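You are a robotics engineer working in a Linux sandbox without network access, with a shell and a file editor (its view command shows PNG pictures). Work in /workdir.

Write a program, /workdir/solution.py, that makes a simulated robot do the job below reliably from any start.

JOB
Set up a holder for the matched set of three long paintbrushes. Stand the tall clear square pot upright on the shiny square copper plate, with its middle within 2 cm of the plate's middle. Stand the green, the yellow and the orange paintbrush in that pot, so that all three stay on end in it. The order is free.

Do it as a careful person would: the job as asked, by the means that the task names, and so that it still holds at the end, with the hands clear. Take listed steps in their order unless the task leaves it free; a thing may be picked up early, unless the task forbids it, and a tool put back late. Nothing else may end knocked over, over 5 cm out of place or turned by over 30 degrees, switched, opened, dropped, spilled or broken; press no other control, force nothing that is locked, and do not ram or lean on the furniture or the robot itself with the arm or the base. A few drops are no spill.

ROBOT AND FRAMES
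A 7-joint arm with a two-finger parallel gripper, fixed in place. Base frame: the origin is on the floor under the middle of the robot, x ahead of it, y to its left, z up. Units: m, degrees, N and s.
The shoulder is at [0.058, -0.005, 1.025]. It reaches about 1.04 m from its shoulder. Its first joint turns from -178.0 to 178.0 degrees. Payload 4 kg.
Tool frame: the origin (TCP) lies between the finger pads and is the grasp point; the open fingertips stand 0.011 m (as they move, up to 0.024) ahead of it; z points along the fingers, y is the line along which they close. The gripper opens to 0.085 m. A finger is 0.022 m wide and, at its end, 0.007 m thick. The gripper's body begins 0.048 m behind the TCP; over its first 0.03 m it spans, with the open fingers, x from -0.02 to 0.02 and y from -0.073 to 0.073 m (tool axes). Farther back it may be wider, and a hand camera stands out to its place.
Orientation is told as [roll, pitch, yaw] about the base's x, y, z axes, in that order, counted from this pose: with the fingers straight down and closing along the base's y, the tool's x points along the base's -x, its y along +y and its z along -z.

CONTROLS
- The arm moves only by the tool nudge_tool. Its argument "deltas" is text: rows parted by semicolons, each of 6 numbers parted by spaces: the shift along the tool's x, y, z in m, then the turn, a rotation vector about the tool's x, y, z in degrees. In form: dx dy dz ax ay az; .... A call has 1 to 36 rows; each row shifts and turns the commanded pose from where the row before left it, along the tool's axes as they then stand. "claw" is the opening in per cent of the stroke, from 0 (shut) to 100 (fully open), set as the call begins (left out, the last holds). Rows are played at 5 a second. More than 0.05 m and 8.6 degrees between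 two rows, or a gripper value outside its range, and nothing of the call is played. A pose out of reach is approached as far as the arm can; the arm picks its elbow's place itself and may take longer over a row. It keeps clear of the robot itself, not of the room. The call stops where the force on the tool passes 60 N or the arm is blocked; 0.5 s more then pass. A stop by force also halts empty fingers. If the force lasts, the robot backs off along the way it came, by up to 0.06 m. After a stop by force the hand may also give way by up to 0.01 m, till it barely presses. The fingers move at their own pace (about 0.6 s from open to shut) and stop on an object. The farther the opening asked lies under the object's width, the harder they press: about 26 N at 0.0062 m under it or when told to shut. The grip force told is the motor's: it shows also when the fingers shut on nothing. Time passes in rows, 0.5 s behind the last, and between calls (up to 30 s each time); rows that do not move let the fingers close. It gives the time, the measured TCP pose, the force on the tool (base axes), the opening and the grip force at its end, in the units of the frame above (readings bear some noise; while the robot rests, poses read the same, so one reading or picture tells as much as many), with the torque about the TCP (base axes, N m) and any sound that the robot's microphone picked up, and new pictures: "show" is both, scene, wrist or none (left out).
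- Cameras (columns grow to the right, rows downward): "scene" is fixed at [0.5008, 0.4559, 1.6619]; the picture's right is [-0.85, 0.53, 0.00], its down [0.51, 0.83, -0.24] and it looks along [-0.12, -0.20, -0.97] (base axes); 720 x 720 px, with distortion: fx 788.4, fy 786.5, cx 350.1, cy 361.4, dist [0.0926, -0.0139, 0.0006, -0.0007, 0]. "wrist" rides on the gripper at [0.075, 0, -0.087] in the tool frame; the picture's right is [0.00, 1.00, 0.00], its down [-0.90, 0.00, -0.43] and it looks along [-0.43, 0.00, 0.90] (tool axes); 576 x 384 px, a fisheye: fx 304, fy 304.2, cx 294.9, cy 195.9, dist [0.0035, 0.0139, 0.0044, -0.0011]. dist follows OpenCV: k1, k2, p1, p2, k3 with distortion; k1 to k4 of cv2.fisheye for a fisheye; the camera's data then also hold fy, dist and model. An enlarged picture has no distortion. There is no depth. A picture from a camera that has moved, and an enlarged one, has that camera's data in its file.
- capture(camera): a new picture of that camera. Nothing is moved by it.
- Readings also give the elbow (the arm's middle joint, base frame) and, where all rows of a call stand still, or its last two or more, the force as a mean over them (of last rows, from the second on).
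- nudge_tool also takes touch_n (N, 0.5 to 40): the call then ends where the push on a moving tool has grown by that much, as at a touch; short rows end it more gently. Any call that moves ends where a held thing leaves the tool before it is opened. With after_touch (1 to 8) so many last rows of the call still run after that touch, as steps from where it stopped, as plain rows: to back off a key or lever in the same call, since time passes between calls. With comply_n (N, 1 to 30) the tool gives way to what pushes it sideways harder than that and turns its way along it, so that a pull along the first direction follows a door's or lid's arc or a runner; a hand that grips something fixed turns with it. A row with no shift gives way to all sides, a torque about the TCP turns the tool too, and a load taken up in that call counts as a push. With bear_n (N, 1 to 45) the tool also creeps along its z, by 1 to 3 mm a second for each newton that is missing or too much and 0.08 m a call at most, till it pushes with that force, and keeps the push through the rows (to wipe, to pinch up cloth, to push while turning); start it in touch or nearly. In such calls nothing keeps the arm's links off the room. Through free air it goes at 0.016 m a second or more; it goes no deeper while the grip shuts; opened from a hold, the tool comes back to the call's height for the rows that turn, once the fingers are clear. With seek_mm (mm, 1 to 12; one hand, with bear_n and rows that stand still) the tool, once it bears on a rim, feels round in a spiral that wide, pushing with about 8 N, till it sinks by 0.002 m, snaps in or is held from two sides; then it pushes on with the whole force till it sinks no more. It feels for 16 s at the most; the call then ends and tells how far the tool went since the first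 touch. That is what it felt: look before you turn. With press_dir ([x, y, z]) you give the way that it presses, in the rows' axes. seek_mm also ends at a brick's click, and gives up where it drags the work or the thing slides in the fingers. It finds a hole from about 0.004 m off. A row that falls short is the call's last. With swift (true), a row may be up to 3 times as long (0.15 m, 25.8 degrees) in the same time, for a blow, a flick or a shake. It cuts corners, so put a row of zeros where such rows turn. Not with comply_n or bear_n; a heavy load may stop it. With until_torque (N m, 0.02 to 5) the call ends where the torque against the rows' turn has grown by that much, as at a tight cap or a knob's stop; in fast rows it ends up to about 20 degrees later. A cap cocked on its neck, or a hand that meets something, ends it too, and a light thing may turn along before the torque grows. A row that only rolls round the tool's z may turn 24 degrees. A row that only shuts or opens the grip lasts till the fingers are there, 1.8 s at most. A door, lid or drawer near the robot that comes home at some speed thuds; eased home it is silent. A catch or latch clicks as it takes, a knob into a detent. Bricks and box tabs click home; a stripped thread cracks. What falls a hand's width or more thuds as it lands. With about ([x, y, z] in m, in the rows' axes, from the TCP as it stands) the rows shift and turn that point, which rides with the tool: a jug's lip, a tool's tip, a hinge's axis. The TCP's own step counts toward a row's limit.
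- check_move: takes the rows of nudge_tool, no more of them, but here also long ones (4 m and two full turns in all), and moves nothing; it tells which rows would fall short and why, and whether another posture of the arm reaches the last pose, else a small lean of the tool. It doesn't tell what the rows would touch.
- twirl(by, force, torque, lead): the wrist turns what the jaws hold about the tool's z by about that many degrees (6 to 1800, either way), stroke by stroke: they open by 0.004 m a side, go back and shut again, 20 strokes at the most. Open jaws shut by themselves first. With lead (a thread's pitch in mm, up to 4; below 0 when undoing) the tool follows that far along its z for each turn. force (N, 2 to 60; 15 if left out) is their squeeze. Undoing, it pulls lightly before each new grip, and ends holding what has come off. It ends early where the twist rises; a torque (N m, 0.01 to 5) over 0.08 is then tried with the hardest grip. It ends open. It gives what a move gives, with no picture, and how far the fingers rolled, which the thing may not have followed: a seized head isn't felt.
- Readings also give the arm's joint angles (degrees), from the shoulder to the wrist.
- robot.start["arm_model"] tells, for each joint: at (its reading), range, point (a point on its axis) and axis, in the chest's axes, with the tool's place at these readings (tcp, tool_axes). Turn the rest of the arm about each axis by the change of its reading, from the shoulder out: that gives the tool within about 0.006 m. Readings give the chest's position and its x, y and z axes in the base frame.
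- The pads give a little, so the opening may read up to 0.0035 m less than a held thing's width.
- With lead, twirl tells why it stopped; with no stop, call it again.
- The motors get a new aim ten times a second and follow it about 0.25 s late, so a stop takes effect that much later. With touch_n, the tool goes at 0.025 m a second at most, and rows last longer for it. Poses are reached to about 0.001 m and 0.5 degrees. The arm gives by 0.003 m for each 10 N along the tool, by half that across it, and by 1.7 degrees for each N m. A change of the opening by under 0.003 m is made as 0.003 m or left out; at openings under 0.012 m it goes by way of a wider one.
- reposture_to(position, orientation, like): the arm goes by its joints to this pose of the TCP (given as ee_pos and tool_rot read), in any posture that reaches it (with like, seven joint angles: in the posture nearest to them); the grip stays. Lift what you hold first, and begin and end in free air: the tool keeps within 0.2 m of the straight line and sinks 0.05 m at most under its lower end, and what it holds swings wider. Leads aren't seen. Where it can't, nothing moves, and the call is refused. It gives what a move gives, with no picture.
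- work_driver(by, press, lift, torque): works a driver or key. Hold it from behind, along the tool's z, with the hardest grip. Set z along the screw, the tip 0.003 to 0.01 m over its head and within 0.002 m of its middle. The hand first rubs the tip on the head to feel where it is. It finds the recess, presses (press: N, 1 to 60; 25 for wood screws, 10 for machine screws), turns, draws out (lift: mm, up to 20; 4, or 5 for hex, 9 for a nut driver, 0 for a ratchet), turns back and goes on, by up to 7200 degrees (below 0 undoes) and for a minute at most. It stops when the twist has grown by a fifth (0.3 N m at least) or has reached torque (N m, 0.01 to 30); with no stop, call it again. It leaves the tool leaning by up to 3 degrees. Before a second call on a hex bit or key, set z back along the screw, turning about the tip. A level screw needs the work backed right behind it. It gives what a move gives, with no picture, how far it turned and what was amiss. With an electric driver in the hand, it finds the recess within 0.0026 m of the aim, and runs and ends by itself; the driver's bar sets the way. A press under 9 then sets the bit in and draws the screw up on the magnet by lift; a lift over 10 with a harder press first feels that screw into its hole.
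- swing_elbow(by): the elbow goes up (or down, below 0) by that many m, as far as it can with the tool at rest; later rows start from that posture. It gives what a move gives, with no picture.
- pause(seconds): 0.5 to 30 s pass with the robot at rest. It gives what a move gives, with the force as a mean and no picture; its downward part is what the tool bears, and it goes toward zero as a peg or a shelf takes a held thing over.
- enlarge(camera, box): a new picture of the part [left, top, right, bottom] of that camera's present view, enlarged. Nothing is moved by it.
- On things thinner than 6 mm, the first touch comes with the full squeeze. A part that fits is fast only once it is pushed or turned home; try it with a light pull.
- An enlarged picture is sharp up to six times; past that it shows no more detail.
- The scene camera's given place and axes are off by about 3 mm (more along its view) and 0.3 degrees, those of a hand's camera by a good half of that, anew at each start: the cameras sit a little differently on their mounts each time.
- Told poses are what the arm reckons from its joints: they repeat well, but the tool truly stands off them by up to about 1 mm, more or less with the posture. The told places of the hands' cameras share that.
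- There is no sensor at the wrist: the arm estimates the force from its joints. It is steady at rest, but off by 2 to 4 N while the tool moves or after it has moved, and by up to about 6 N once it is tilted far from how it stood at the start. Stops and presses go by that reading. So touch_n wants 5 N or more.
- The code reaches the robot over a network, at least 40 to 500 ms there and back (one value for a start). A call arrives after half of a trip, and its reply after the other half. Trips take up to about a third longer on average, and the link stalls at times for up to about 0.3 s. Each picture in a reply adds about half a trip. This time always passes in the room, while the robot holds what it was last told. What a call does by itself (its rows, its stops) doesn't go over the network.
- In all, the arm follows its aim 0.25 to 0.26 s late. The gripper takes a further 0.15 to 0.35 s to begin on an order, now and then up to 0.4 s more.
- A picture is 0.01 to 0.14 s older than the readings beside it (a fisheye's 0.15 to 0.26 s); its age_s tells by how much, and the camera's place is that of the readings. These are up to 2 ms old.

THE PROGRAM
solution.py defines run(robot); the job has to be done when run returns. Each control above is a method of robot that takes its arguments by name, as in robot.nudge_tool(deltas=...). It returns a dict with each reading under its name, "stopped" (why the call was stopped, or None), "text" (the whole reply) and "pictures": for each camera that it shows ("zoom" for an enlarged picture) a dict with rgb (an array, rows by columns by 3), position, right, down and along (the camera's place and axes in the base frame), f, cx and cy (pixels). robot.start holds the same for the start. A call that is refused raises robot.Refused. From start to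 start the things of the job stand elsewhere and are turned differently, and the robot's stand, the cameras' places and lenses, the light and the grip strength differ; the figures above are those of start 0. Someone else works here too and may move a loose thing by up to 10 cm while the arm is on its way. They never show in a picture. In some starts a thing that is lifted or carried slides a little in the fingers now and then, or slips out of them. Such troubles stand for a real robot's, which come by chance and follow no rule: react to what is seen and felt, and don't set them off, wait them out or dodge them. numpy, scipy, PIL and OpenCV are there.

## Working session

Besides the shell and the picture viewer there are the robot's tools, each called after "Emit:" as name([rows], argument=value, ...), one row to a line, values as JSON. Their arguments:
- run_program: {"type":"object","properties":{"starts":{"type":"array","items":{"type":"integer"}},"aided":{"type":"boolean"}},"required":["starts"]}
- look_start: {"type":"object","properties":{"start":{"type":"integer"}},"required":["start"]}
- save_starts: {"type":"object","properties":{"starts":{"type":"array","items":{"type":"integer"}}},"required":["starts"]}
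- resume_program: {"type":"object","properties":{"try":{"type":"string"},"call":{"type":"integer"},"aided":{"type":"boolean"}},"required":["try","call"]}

Start 0 reads:
time_s: 0.0
ee_pos: [0.4455, 0.1179, 1.0508]
tool_rot: [0.1, -0.1, 0.0]
contact_force: [0.0, 0.0, 0.0]
ft_torque: [0.0, 0.0, 0.0]
gripper_width: 0.0851
grip_force: 0.0
joint angles: [-26.3, 24.5, -63.7, 88.9, 22.1, 80.3, 140.9]
elbow: [0.2079, -0.0829, 1.41]
chest position: [-0.0001, -0.0, 1.025]
chest axes: [[1.0, 0.0004, 0.0], [-0.0004, 1.0, 0.0], [0.0, 0.0, 1.0]]
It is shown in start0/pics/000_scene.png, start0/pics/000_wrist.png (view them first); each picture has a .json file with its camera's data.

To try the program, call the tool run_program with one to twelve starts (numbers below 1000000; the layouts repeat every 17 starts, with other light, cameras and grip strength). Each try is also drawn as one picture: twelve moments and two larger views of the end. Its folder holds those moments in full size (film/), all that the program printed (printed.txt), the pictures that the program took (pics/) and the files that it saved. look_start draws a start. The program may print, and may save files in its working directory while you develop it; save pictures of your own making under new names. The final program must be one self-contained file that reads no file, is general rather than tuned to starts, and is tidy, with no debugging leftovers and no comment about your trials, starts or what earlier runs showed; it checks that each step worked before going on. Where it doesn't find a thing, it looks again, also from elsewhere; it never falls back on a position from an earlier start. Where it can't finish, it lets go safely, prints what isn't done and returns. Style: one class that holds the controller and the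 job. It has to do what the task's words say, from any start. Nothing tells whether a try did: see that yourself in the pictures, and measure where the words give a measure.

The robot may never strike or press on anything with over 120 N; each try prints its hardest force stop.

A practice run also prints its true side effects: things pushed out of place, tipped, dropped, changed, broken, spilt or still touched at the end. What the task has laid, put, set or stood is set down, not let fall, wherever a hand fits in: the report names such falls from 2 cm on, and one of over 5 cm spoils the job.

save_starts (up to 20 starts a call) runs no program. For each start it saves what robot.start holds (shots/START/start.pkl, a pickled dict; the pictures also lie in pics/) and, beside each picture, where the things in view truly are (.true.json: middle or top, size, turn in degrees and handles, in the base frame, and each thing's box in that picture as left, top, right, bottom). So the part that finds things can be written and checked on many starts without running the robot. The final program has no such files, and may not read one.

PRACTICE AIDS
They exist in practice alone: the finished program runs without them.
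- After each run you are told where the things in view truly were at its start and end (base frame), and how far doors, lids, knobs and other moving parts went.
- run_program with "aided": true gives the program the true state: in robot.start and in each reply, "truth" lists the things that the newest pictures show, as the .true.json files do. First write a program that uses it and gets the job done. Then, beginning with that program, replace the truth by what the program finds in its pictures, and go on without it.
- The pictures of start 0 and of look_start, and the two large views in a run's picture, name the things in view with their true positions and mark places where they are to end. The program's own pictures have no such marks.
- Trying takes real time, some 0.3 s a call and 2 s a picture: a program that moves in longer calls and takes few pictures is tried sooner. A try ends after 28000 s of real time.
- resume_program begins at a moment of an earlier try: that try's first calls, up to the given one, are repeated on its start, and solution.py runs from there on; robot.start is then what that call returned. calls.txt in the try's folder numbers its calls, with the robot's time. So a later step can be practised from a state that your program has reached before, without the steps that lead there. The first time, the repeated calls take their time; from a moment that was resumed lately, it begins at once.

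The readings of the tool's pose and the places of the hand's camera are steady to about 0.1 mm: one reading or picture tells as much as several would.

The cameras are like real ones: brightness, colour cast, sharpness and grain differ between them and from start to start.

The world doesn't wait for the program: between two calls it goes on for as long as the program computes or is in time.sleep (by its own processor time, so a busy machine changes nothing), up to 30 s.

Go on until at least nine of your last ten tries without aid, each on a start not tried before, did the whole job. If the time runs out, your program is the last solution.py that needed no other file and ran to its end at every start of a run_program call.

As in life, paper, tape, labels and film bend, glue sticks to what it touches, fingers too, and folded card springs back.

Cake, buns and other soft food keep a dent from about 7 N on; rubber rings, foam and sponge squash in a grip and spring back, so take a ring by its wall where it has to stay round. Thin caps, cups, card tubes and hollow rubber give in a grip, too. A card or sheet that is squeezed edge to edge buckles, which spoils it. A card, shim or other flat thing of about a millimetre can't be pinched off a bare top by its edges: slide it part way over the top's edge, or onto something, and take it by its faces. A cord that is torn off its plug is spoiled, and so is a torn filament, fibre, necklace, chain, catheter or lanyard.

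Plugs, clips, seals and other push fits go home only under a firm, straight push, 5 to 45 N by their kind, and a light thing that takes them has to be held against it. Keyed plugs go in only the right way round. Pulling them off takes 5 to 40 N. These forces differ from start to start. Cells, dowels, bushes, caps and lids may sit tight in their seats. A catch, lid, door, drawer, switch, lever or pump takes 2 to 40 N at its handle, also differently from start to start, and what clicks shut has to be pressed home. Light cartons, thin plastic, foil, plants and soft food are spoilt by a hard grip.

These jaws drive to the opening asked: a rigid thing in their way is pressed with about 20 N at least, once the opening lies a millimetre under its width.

```bash
cd /workdir; ls -laR . | head -50; cat start0/pics/*.json; nproc; free -g; python3 -c "import numpy, scipy, cv2, PIL; print(numpy.__version__, scipy.__version__, cv2.__version__, PIL.__version__)"; pip list 2>/dev/null
```

```text
.:
total 16
drwxr-xr-x  4 agent agent 4096 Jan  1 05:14 .
drwxr-xr-x 22 root  root  4096 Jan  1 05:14 ..
drwxr-xr-x  2 agent agent 4096 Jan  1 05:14 pics
drwxr-xr-x  3 agent agent 4096 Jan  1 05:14 start0

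./pics:
total 8
drwxr-xr-x 2 agent agent 4096 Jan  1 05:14 .
drwxr-xr-x 4 agent agent 4096 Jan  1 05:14 ..

./start0:
total 12
drwxr-xr-x 3 agent agent 4096 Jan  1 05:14 .
drwxr-xr-x 4 agent agent 4096 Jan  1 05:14 ..
drwxr-xr-x 2 agent agent 4096 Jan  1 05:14 pics

./start0/pics:
total 1088
drwxr-xr-x 2 agent agent   4096 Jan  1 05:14 .
drwxr-xr-x 3 agent agent   4096 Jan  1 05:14 ..
-rw-r--r-- 1 agent agent    277 Jan  1  1970 000_scene.json
-rw-r--r-- 1 agent agent 737977 Jan  1  1970 000_scene.png
-rw-r--r-- 1 agent agent    271 Jan  1  1970 000_wrist.json
-rw-r--r-- 1 agent agent 355723 Jan  1  1970 000_wrist.png
{"position": [0.5008, 0.4559, 1.6619], "right": [-0.8501, 0.5267, 0.0], "down": [0.5117, 0.8258, -0.2372], "along": [-0.1249, -0.2016, -0.9715], "f": 788.4, "cx": 350.1, "cy": 361.4, "fy": 786.5, "dist": [0.0926, -0.0139, 0.0006, -0.0007, 0], "model": "radial", "age_s": 0.055}{"position": [0.3701, 0.1184, 1.1382], "right": [0.0004, 1.0, 0.0017], "down": [0.9022, -0.0011, 0.4313], "along": [0.4313, 0.0014, -0.9022], "f": 304.0, "cx": 294.9, "cy": 195.9, "fy": 304.2, "dist": [0.0035, 0.0139, 0.0044, -0.0011], "model": "fisheye", "age_s": 0.214}2
               total        used        free      shared  buff/cache   available
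Mem:               3           0           3           0           0           3
Swap:              0           0           0
2.3.5 1.16.1 4.12.0 12.3.0
```

View /workdir/start0/pics/000_scene.png

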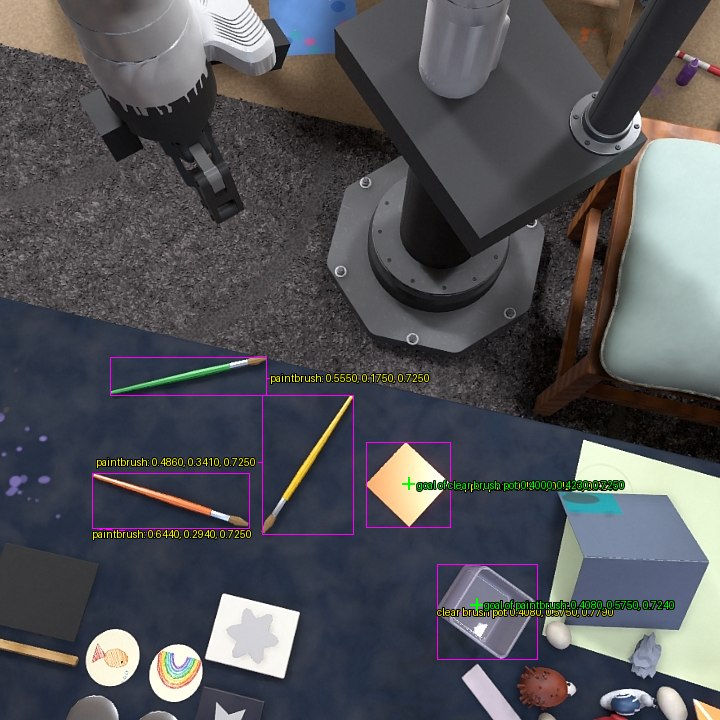

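View /workdir/start0/pics/000_wrist.png

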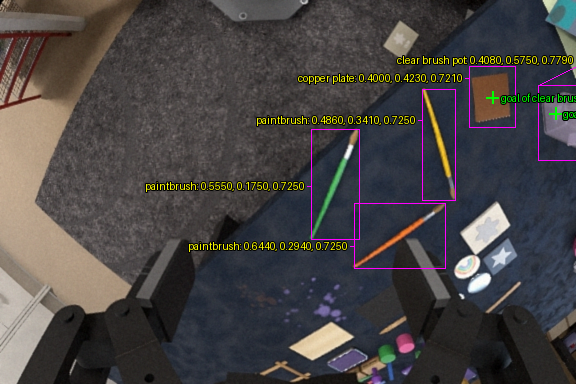

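Emit:
save_starts(starts=[0,1,2,3,4,5,6,7,8,9,10,11,12,13,14,15,16])

```text
shots/0: start.pkl, pics/000_scene.true.json, pics/000_wrist.true.json
shots/1: start.pkl, pics/000_scene.true.json, pics/000_wrist.true.json
shots/2: start.pkl, pics/000_scene.true.json, pics/000_wrist.true.json
shots/3: start.pkl, pics/000_scene.true.json, pics/000_wrist.true.json
shots/4: start.pkl, pics/000_scene.true.json, pics/000_wrist.true.json
shots/5: start.pkl, pics/000_scene.true.json, pics/000_wrist.true.json
shots/6: start.pkl, pics/000_scene.true.json, pics/000_wrist.true.json
shots/7: start.pkl, pics/000_scene.true.json, pics/000_wrist.true.json
shots/8: start.pkl, pics/000_scene.true.json, pics/000_wrist.true.json
shots/9: start.pkl, pics/000_scene.true.json, pics/000_wrist.true.json
shots/10: start.pkl, pics/000_scene.true.json, pics/000_wrist.true.json
shots/11: start.pkl, pics/000_scene.true.json, pics/000_wrist.true.json
shots/12: start.pkl, pics/000_scene.true.json, pics/000_wrist.true.json
shots/13: start.pkl, pics/000_scene.true.json, pics/000_wrist.true.json
shots/14: start.pkl, pics/000_scene.true.json, pics/000_wrist.true.json
shots/15: start.pkl, pics/000_scene.true.json, pics/000_wrist.true.json
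shots/16: start.pkl, pics/000_scene.true.json, pics/000_wrist.true.json
```

```bash
cd /workdir; ls -R shots | head -30; ls
```

```text
shots:
0
1
10
11
12
13
14
15
16
2
3
4
5
6
7
8
9

shots/0:
pics
start.pkl

shots/0/pics:
000_scene.json
000_scene.png
000_scene.true.json
000_wrist.json
000_wrist.png
000_wrist.true.json
pics
shots
start0
```

```bash
cd /workdir; cat shots/0/pics/000_scene.true.json; echo; cat shots/0/pics/000_wrist.true.json; echo; python3 -c "
import pickle
s=pickle.load(open('shots/0/start.pkl','rb'))
for k,v in s.items():
    if k=='pictures':
        for c,p in v.items(): print(c,{a:(b if a!='rgb' else b.shape) for a,b in p.items()})
    else: print(k,v)
"
```

```text
{"time_s": 0.0, "things": [{"name": "clear brush pot", "centre": [0.408, 0.575, 0.779], "size": [0.066, 0.066, 0.118], "yaw": -157.0, "tilt": 0, "foot_top_z": [0.72, 0.838], "box": [437, 564, 537, 659]}, {"name": "copper plate", "centre": [0.4, 0.423, 0.721], "size": [0.07, 0.07, 0.002], "yaw": -75.0, "tilt": 0, "foot_top_z": [0.72, 0.722], "box": [366, 442, 450, 527]}, {"name": "paintbrush", "centre": [0.555, 0.175, 0.725], "size": [0.19, 0.01, 0.01], "yaw": 161.0, "tilt": 0, "foot_top_z": [0.719, 0.73], "box": [110, 357, 266, 395]}, {"name": "clear pot", "top": [0.408, 0.575, 0.724], "size": [0.06, 0.06], "yaw": -157.0}, {"name": "paintbrush", "centre": [0.486, 0.341, 0.725], "size": [0.19, 0.01, 0.01], "yaw": 26.0, "tilt": 0, "foot_top_z": [0.719, 0.73], "box": [262, 395, 353, 534]}, {"name": "paintbrush", "centre": [0.644, 0.294, 0.725], "size": [0.19, 0.01, 0.01], "yaw": 131.0, "tilt": 0, "foot_top_z": [0.719, 0.73], "box": [92, 473, 249, 528]}]}
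{"time_s": 0.0, "things": [{"name": "clear brush pot", "centre": [0.408, 0.575, 0.779], "size": [0.066, 0.066, 0.118], "yaw": -157.0, "tilt": 0, "foot_top_z": [0.72, 0.838], "box": [538, 85, 622, 160]}, {"name": "copper plate", "centre": [0.4, 0.423, 0.721], "size": [0.07, 0.07, 0.002], "yaw": -75.0, "tilt": 0, "foot_top_z": [0.72, 0.722], "box": [469, 66, 515, 127]}, {"name": "paintbrush", "centre": [0.555, 0.175, 0.725], "size": [0.19, 0.01, 0.01], "yaw": 161.0, "tilt": 0, "foot_top_z": [0.719, 0.73], "box": [311, 129, 359, 239]}, {"name": "clear pot", "top": [0.408, 0.575, 0.724], "size": [0.06, 0.06], "yaw": -157.0}, {"name": "paintbrush", "centre": [0.486, 0.341, 0.725], "size": [0.19, 0.01, 0.01], "yaw": 26.0, "tilt": 0, "foot_top_z": [0.719, 0.73], "box": [422, 89, 455, 200]}, {"name": "paintbrush", "centre": [0.644, 0.294, 0.725], "size": [0.19, 0.01, 0.01], "yaw": 131.0, "tilt": 0, "foot_top_z": [0.719, 0.73], "box": [354, 203, 445, 268]}]}
stopped None
text time_s: 0.0
ee_pos: [0.4455, 0.1179, 1.0508]
tool_rot: [0.1, -0.1, 0.0]
contact_force: [0.0, 0.0, 0.0]
ft_torque: [0.0, 0.0, 0.0]
gripper_width: 0.0851
grip_force: 0.0
joint angles: [-26.3, 24.5, -63.7, 88.9, 22.1, 80.3, 140.9]
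elbow: [0.2079, -0.0829, 1.41]
chest position: [-0.0001, -0.0, 1.025]
chest axes: [[1.0, 0.0004, 0.0], [-0.0004, 1.0, 0.0], [0.0, 0.0, 1.0]]
time_s 0.0
ee_pos [0.4455, 0.1179, 1.0508]
tool_rot [0.1, -0.1, 0.0]
contact_force [0.0, 0.0, 0.0]
ft_torque [0.0, 0.0, 0.0]
gripper_width 0.0851
grip_force 0.0
joint angles [-26.3, 24.5, -63.7, 88.9, 22.1, 80.3, 140.9]
elbow [0.2079, -0.0829, 1.41]
chest position [-0.0001, -0.0, 1.025]
chest axes [[1.0, 0.0004, 0.0], [-0.0004, 1.0, 0.0], [0.0, 0.0, 1.0]]
scene {'position': array([0.5008, 0.4559, 1.6619]), 'right': array([-0.8501,  0.5267,  0.    ]), 'down': array([ 0.5117,  0.8258, -0.2372]), 'along': array([-0.1249, -0.2016, -0.9715]), 'f': 788.4, 'cx': 350.1, 'cy': 361.4, 'fy': 786.5, 'dist': array([ 0.0926, -0.0139,  0.0006, -0.0007,  0.    ]), 'model': 'radial', 'age_s': 0.055, 'rgb': (720, 720, 3)}
wrist {'position': array([0.3701, 0.1184, 1.1382]), 'right': array([4.0e-04, 1.0e+00, 1.7e-03]), 'down': array([ 0.9022, -0.0011,  0.4313]), 'along': array([ 0.4313,  0.0014, -0.9022]), 'f': 304.0, 'cx': 294.9, 'cy': 195.9, 'fy': 304.2, 'dist': array([ 0.0035,  0.0139,  0.0044, -0.0011]), 'model': 'fisheye', 'age_s': 0.214, 'rgb': (384, 576, 3)}
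arm_model {'at': [-26.33, 24.5, -63.72, 88.89, 22.12, 80.33, 140.94], 'range': [[-175.0, 175.0], [-126.0, 126.0], [-175.0, 175.0], [2.0, 145.0], [-175.0, 175.0], [-117.0, 117.0], [-175.0, 175.0]], 'point': [[0.06, 0.0, -0.1284], [0.0576, -0.0048, 0.0], [0.133, -0.0492, 0.1914], [0.2077, -0.0831, 0.3853], [0.364, 0.0512, 0.353], [0.445, 0.1172, 0.3355], [0.4451, 0.1176, 0.168]], 'axis': [[0.0, 0.0, 1.0], [0.4436, 0.8962, 0.0], [-0.3716, 0.1839, -0.91], [-0.5348, 0.7588, 0.3718], [-0.7659, -0.6211, 0.1659], [-0.6298, 0.7768, 0.0005], [-0.0013, -0.0017, 1.0]], 'slides': [False, False, False, False, False, False, False], 'tcp': [0.4453, 0.1178, 0.026], 'tool_axes': [[-1.0, 0.0005, -0.0013], [0.0005, 1.0, 0.0017], [0.0013, 0.0017, -1.0]]}
```

```bash
cd /workdir; mkdir -p v; python3 -c "
from PIL import Image
for g,ids in enumerate([range(1,5),range(5,9),range(9,13),range(13,17)]):
    im=Image.new('RGB',(1440,1440))
    for j,i in enumerate(ids):
        im.paste(Image.open(f'shots/{i}/pics/000_scene.png'),((j%2)*720,(j//2)*720))
    im.save(f'v/sc{g}.png')
"
```

```text
(no output)
```

View /workdir/v/sc0.png

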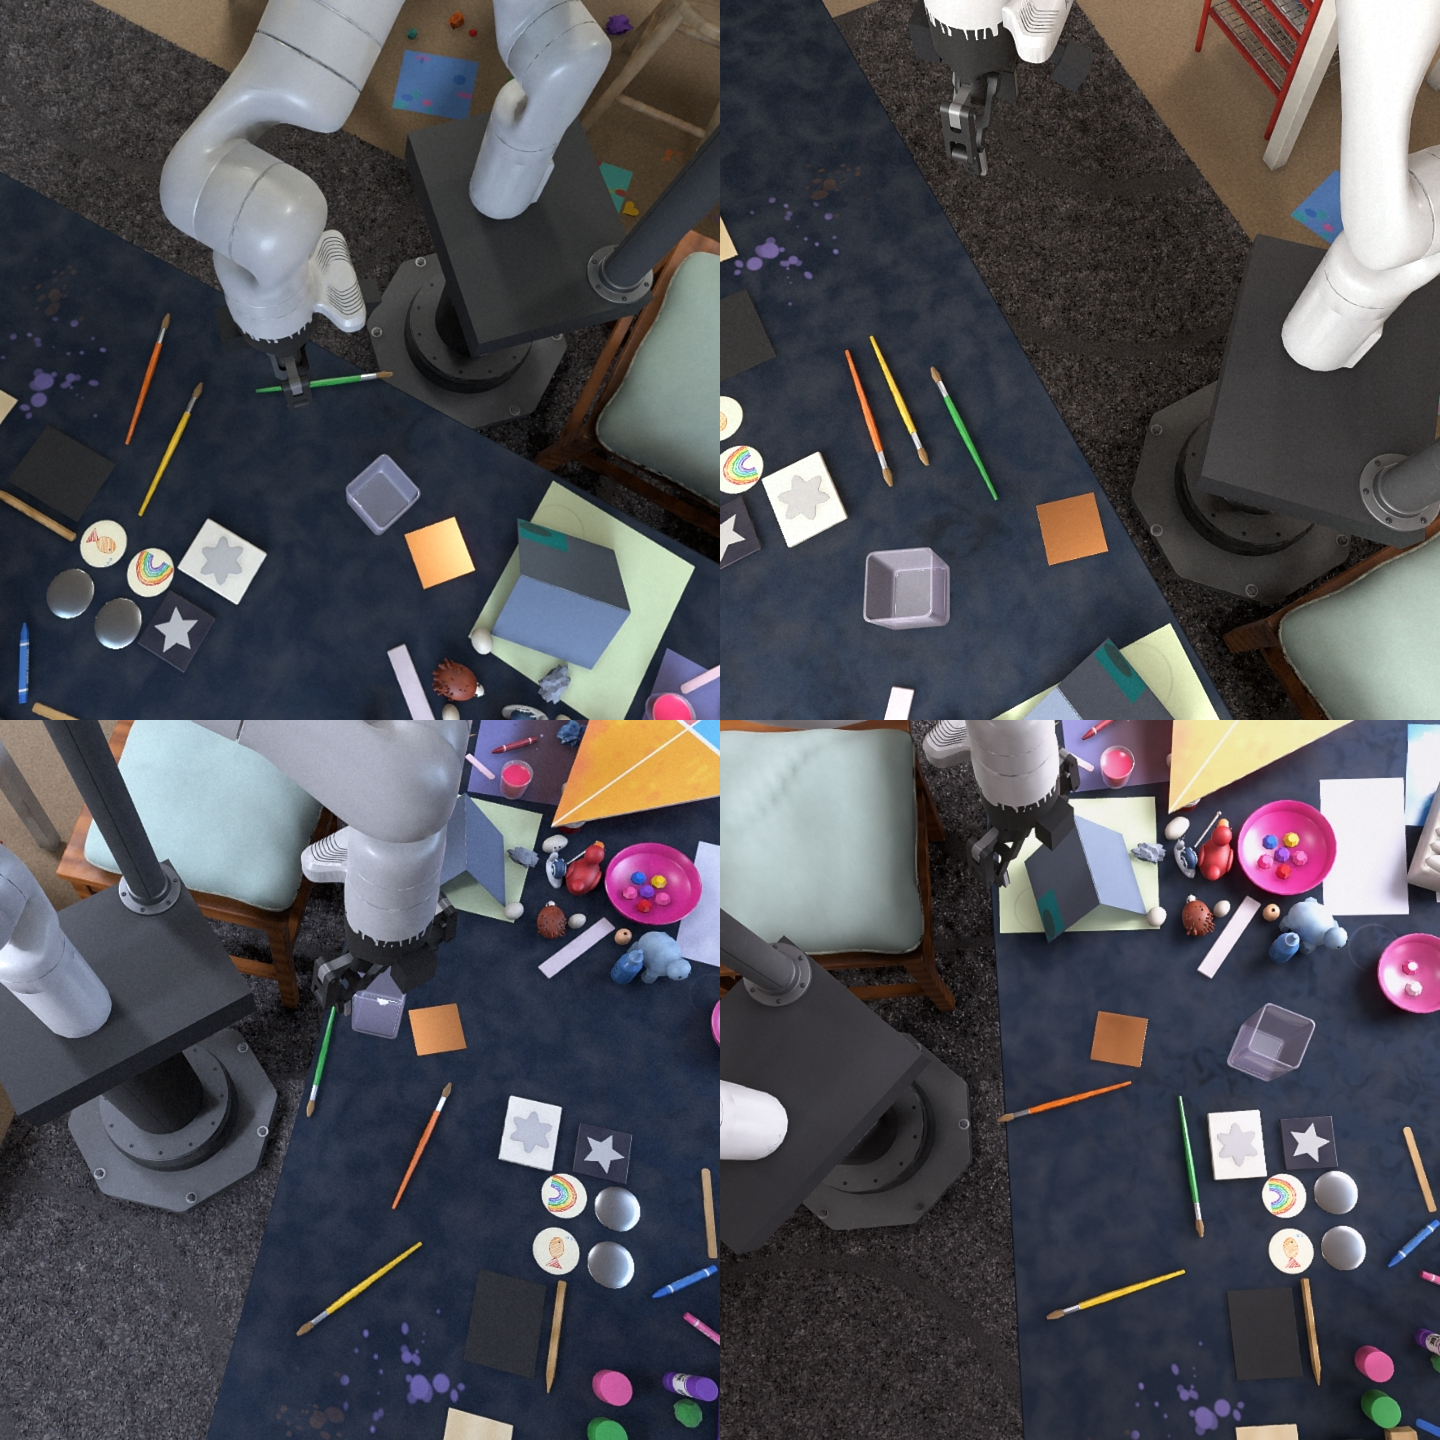

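View /workdir/v/sc1.png

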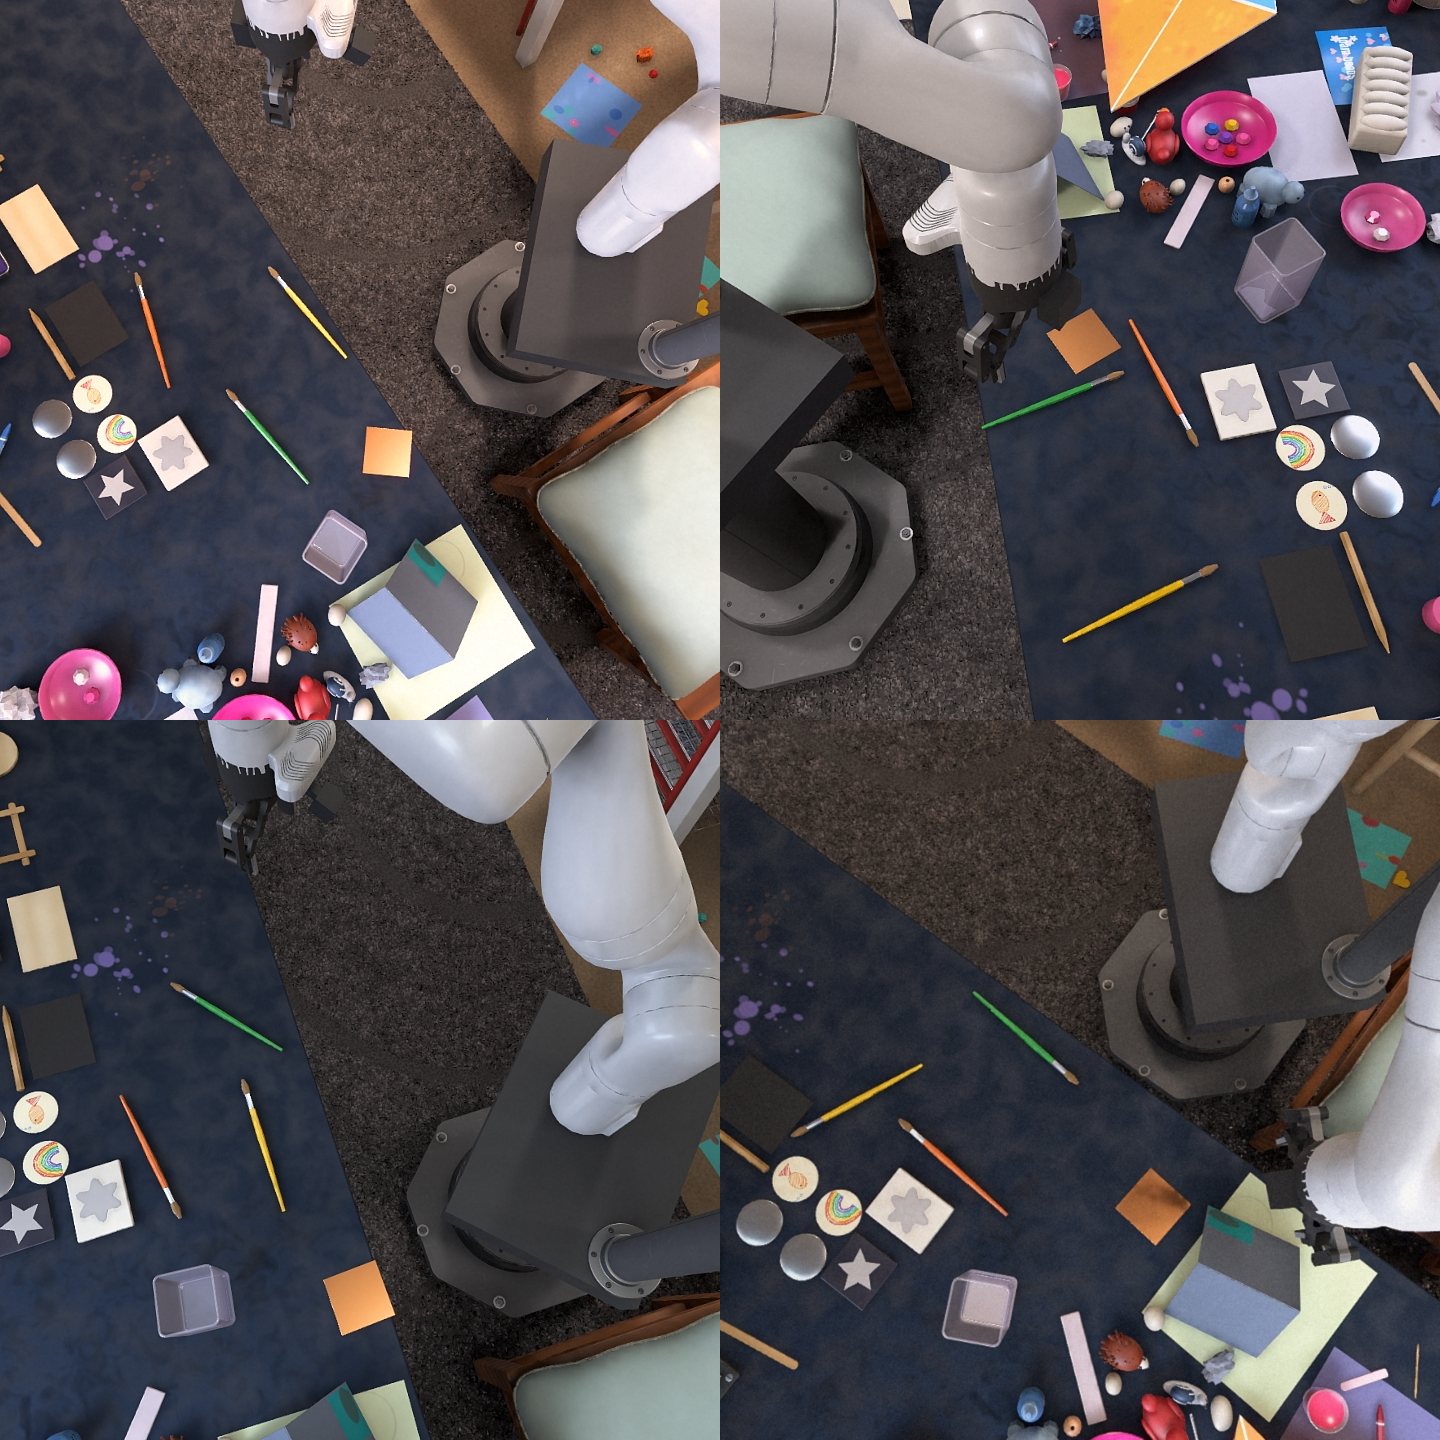

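View /workdir/v/sc2.png

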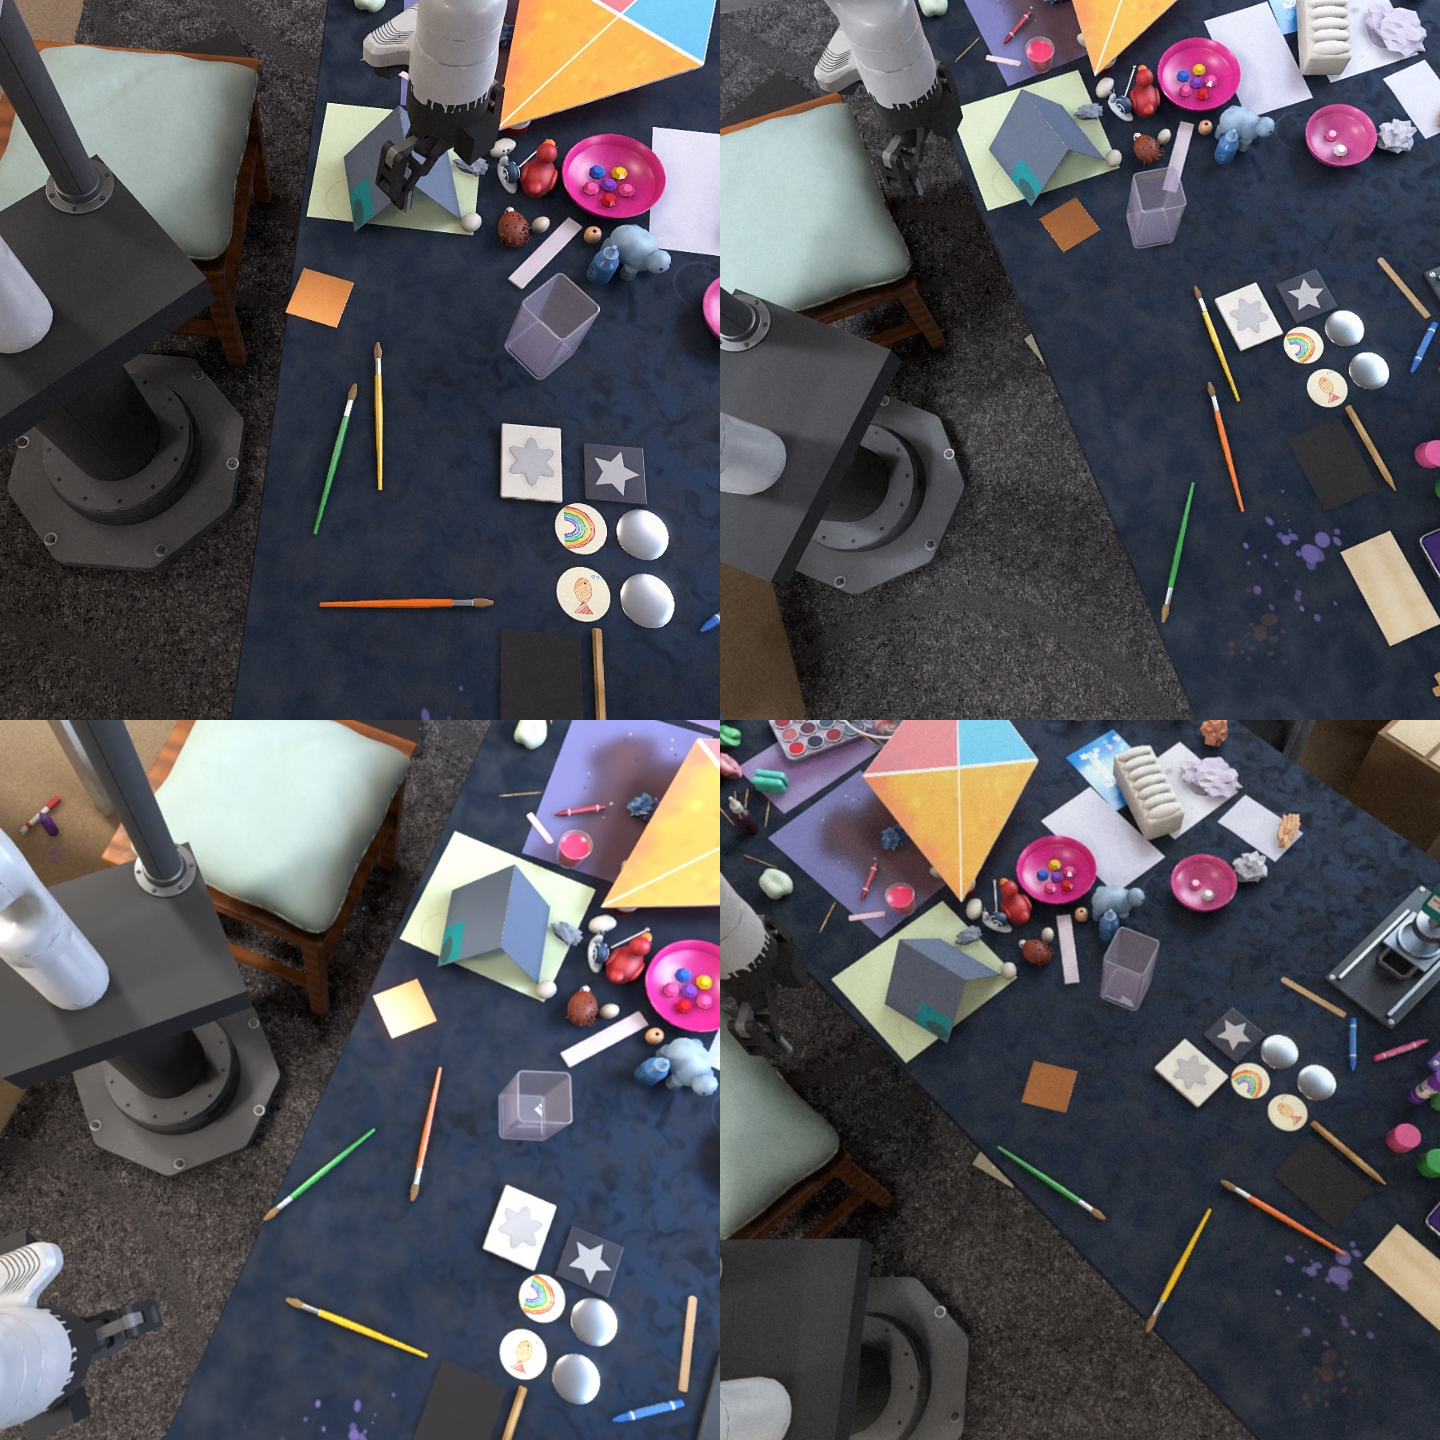

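View /workdir/v/sc3.png

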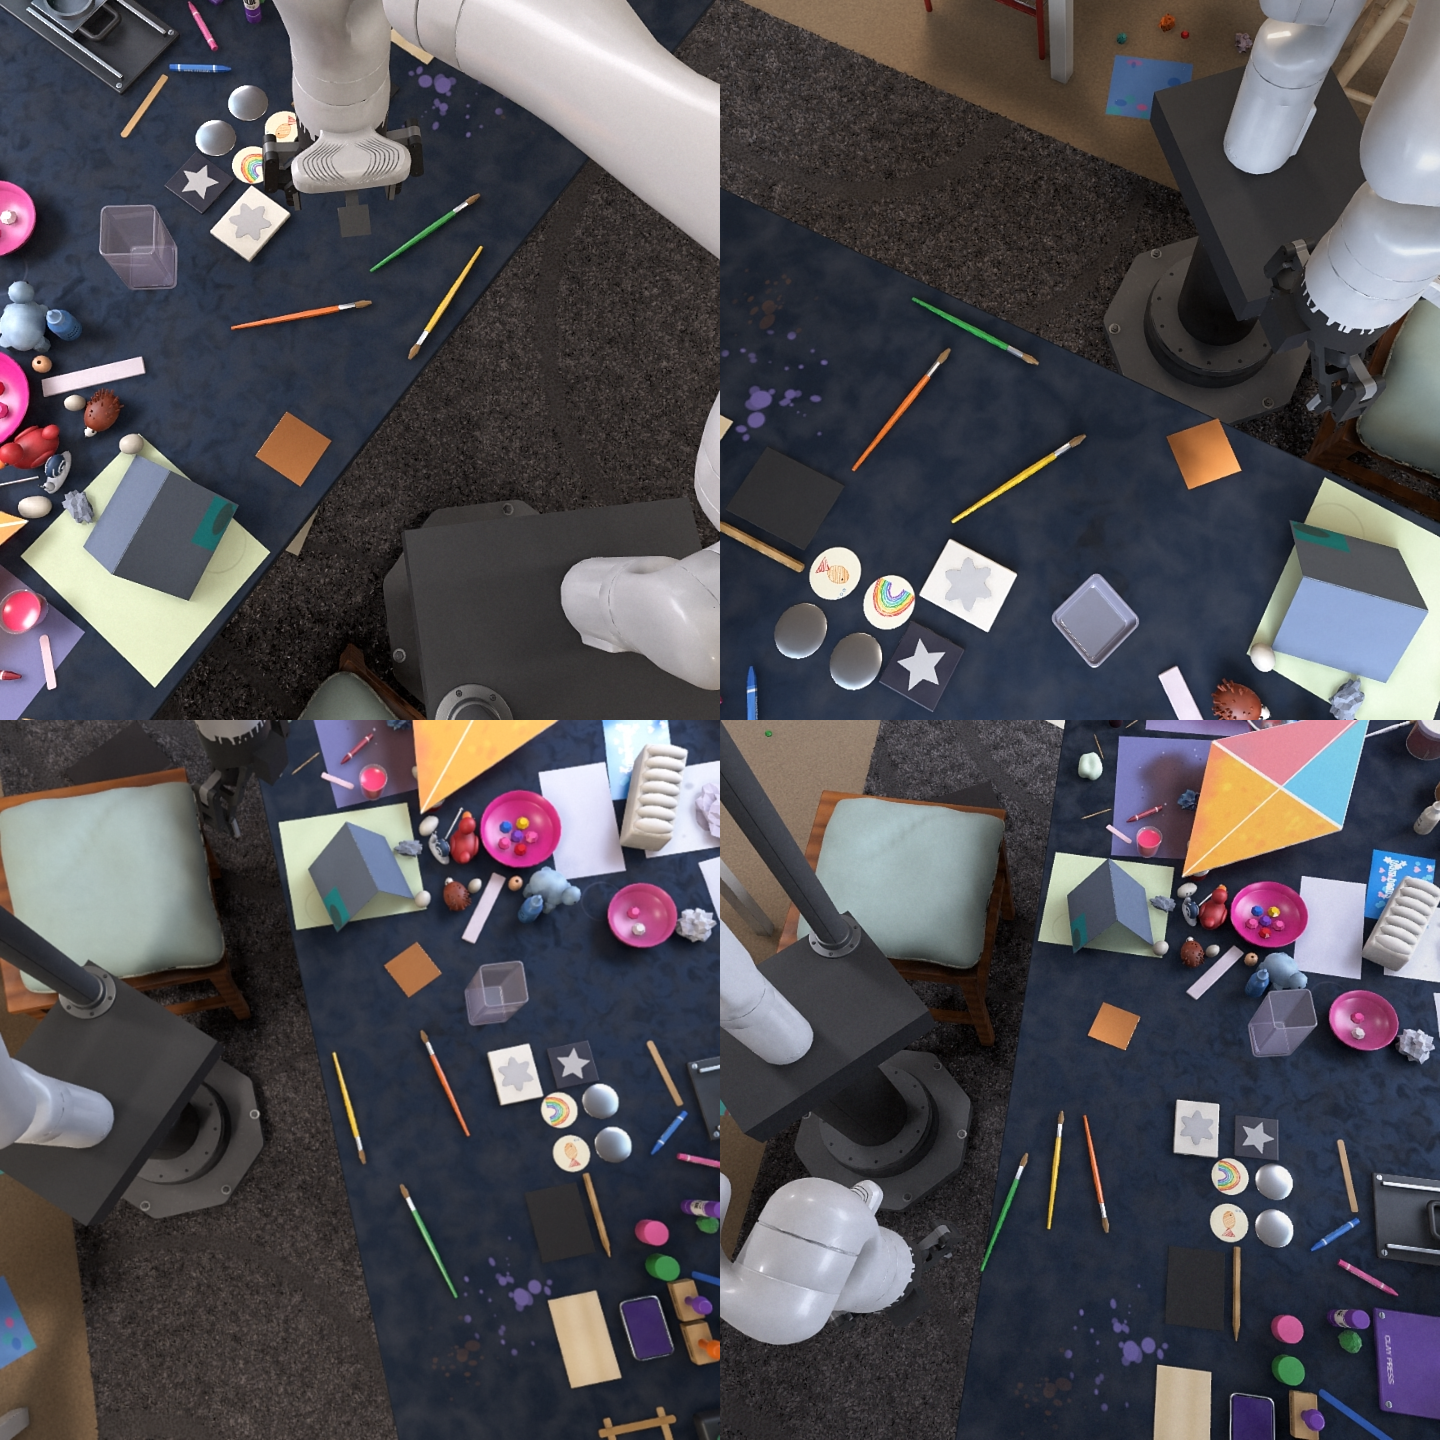

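```bash
cd /workdir; python3 -c "
import pickle,json,numpy as np
np.set_printoptions(precision=3,suppress=True)
for i in range(17):
    s=pickle.load(open(f'shots/{i}/start.pkl','rb'))
    print(i,'ee',s['ee_pos'],s['tool_rot'],'chest',s['chest position'],'sh',s['arm_model']['point'][1],'cam',s['scene']['position'],s['scene']['along'],s['scene']['f'],s['scene']['rgb'].shape, s['wrist']['f'],s['wrist']['rgb'].shape)
    for t in json.load(open(f'shots/{i}/pics/000_scene.true.json'))['things']:
        if 'centre' in t: print('    ',t['name'],t['centre'],t['size'],t['yaw'],t['tilt'],t['foot_top_z'])
"
```

```text
Traceback (most recent call last):
  File "<string>", line 6, in <module>
    print(i,'ee',s['ee_pos'],s['tool_rot'],'chest',s['chest position'],'sh',s['arm_model']['point'][1],'cam',s['scene']['position'],s['scene']['along'],s['scene']['f'],s['scene']['rgb'].shape, s['wrist']['f'],s['wrist']['rgb'].shape)
                                                                                                             ~^^^^^^^^^
KeyError: 'scene'
```

```bash
cd /workdir; python3 -c "
import pickle,json,numpy as np
np.set_printoptions(precision=3,suppress=True)
for i in range(17):
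    s=pickle.load(open(f'shots/{i}/start.pkl','rb')); P=s['pictures']
    print(i,'ee',s['ee_pos'],s['tool_rot'],'chest',s['chest position'],s['chest axes'][0],'cam',P['scene']['position'],P['scene']['f'],P['wrist']['f'], s['joint angles'])
    for t in json.load(open(f'shots/{i}/pics/000_scene.true.json'))['things']:
        if 'centre' in t: print('    ',t['name'],t['centre'],t['size'],t['yaw'],t['tilt'],t['foot_top_z'])
"
```

```text
0 ee [0.4455, 0.1179, 1.0508] [0.1, -0.1, 0.0] chest [-0.0001, -0.0, 1.025] [1.0, 0.0004, 0.0] cam [0.501 0.456 1.662] 788.4 304.0 [-26.3, 24.5, -63.7, 88.9, 22.1, 80.3, 140.9]
     clear brush pot [0.408, 0.575, 0.779] [0.066, 0.066, 0.118] -157.0 0 [0.72, 0.838]
     copper plate [0.4, 0.423, 0.721] [0.07, 0.07, 0.002] -75.0 0 [0.72, 0.722]
     paintbrush [0.555, 0.175, 0.725] [0.19, 0.01, 0.01] 161.0 0 [0.719, 0.73]
     paintbrush [0.486, 0.341, 0.725] [0.19, 0.01, 0.01] 26.0 0 [0.719, 0.73]
     paintbrush [0.644, 0.294, 0.725] [0.19, 0.01, 0.01] 131.0 0 [0.719, 0.73]
1 ee [0.4173, 0.2255, 0.9557] [0.0, 0.0, 0.3] chest [-0.0, -0.0, 1.0247] [1.0, 0.0004, 0.0] cam [0.412 0.462 1.678] 711.1 304.0 [13.2, 23.0, -26.3, 97.9, 11.4, 61.7, 137.1]
     clear brush pot [0.352, 0.383, 0.779] [0.066, 0.066, 0.118] 117.0 0 [0.72, 0.838]
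     copper plate [0.295, 0.465, 0.721] [0.07, 0.07, 0.002] 94.0 0 [0.72, 0.722]
     paintbrush [0.381, 0.209, 0.725] [0.19, 0.01, 0.01] 172.0 0 [0.719, 0.73]
     paintbrush [0.6, 0.241, 0.725] [0.19, 0.01, 0.01] -126.0 0 [0.719, 0.73]
     paintbrush [0.612, 0.137, 0.725] [0.19, 0.01, 0.01] -118.0 0 [0.719, 0.73]
     wet plaster plaque [0.566, 0.402, 0.724] [0.09, 0.07, 0.008] -45.0 0 [0.72, 0.728]
     rainbow picture disc [0.656, 0.391, 0.721] [0.058, 0.058, 0.002] -45.0 0 [0.72, 0.722]
     fish picture disc [0.707, 0.34, 0.721] [0.058, 0.058, 0.002] -45.0 0 [0.72, 0.722]
     powdered star tile [0.636, 0.467, 0.722] [0.07, 0.07, 0.005] -45.0 0 [0.72, 0.725]
     scratch art board [0.744, 0.235, 0.721] [0.11, 0.085, 0.003] -45.0 0 [0.72, 0.723]
     badge shell [0.704, 0.439, 0.722] [0.058, 0.058, 0.004] -45.0 0 [0.72, 0.724]
     wooden stylus [0.786, 0.277, 0.724] [0.13, 0.01, 0.009] -45.0 0 [0.72, 0.729]
     dry clay piece [0.277, 0.577, 0.73] [0.03, 0.026, 0.02] -95.0 0 [0.72, 0.74]
     badge shell [0.755, 0.388, 0.722] [0.058, 0.058, 0.004] -45.0 0 [0.72, 0.724]
     folded card [0.172, 0.546, 0.767] [0.125, 0.147, 0.094] -33.0 0 [0.72, 0.814]
2 ee [0.4596, 0.0192, 1.0246] [0.0, 0.0, -0.1] chest [-0.0, 0.0, 1.0248] [1.0, 0.0, 0.0] cam [0.246 0.474 1.607] 750.4 304.0 [128.8, -41.5, 87.1, 96.0, 41.5, 87.4, 135.0]
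     clear brush pot [0.433, 0.432, 0.779] [0.066, 0.066, 0.118] -160.0 0 [0.72, 0.838]
     copper plate [0.292, 0.313, 0.721] [0.07, 0.07, 0.002] 30.0 0 [0.72, 0.722]
     paintbrush [0.452, 0.238, 0.725] [0.19, 0.01, 0.01] -46.0 0 [0.719, 0.73]
     paintbrush [0.543, 0.221, 0.725] [0.19, 0.01, 0.01] 133.0 0 [0.719, 0.73]
     paintbrush [0.57, 0.252, 0.725] [0.19, 0.01, 0.01] 129.0 0 [0.719, 0.73]
3 ee [0.3455, 0.3031, 1.0048] [0.0, 0.0, 0.0] chest [-0.0, 0.0001, 1.0247] [1.0, 0.0004, 0.0] cam [0.604 0.106 1.666] 717.1 304.0 [45.0, 17.0, -1.9, 94.0, 0.6, 68.9, 132.9]
     clear brush pot [0.277, 0.355, 0.779] [0.066, 0.066, 0.118] -134.0 0 [0.72, 0.838]
     copper plate [0.339, 0.414, 0.721] [0.07, 0.07, 0.002] -112.0 0 [0.72, 0.722]
     paintbrush [0.287, 0.259, 0.725] [0.19, 0.01, 0.01] -43.0 0 [0.719, 0.73]
     paintbrush [0.582, 0.138, 0.725] [0.19, 0.01, 0.01] -86.0 0 [0.719, 0.73]
     paintbrush [0.469, 0.305, 0.725] [0.19, 0.01, 0.01] 123.0 0 [0.719, 0.73]
     wet plaster plaque [0.53, 0.437, 0.724] [0.09, 0.07, 0.008] -45.0 0 [0.72, 0.728]
     rainbow picture disc [0.621, 0.426, 0.721] [0.058, 0.058, 0.002] -45.0 0 [0.72, 0.722]
     folded card [0.137, 0.581, 0.767] [0.125, 0.147, 0.094] -33.0 0 [0.72, 0.814]
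     dry clay piece [0.242, 0.613, 0.73] [0.03, 0.026, 0.02] -95.0 0 [0.72, 0.74]
     powdered star tile [0.601, 0.502, 0.722] [0.07, 0.07, 0.005] -45.0 0 [0.72, 0.725]
     fish picture disc [0.672, 0.375, 0.721] [0.058, 0.058, 0.002] -45.0 0 [0.72, 0.722]
     clay hedgehog [0.283, 0.649, 0.733] [0.061, 0.039, 0.026] 145.0 0 [0.72, 0.746]
4 ee [0.1523, 0.4659, 0.9458] [0.0, 0.0, 0.0] chest [-0.0002, 0.0, 1.0247] [1.0, 0.0004, 0.0] cam [0.421 0.229 1.676] 694.8 304.0 [76.6, 27.6, -3.1, 89.4, 1.6, 63.0, 100.0]
     clear brush pot [0.506, 0.519, 0.779] [0.066, 0.066, 0.118] -73.0 0 [0.72, 0.838]
     copper plate [0.351, 0.41, 0.721] [0.07, 0.07, 0.002] 121.0 0 [0.72, 0.722]
     paintbrush [0.536, 0.34, 0.725] [0.19, 0.01, 0.01] -42.0 0 [0.719, 0.73]
     paintbrush [0.568, 0.146, 0.725] [0.19, 0.01, 0.01] -121.0 0 [0.719, 0.73]
     paintbrush [0.351, 0.294, 0.725] [0.19, 0.01, 0.01] -123.0 0 [0.719, 0.73]
     folded card [0.172, 0.546, 0.767] [0.125, 0.147, 0.094] -33.0 0 [0.72, 0.814]Traceback (most recent call last):
  File "<string>", line 8, in <module>
    if 'centre' in t: print('    ',t['name'],t['centre'],t['size'],t['yaw'],t['tilt'],t['foot_top_z'])
                                                         ~^^^^^^^^
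KeyError: 'size'
```

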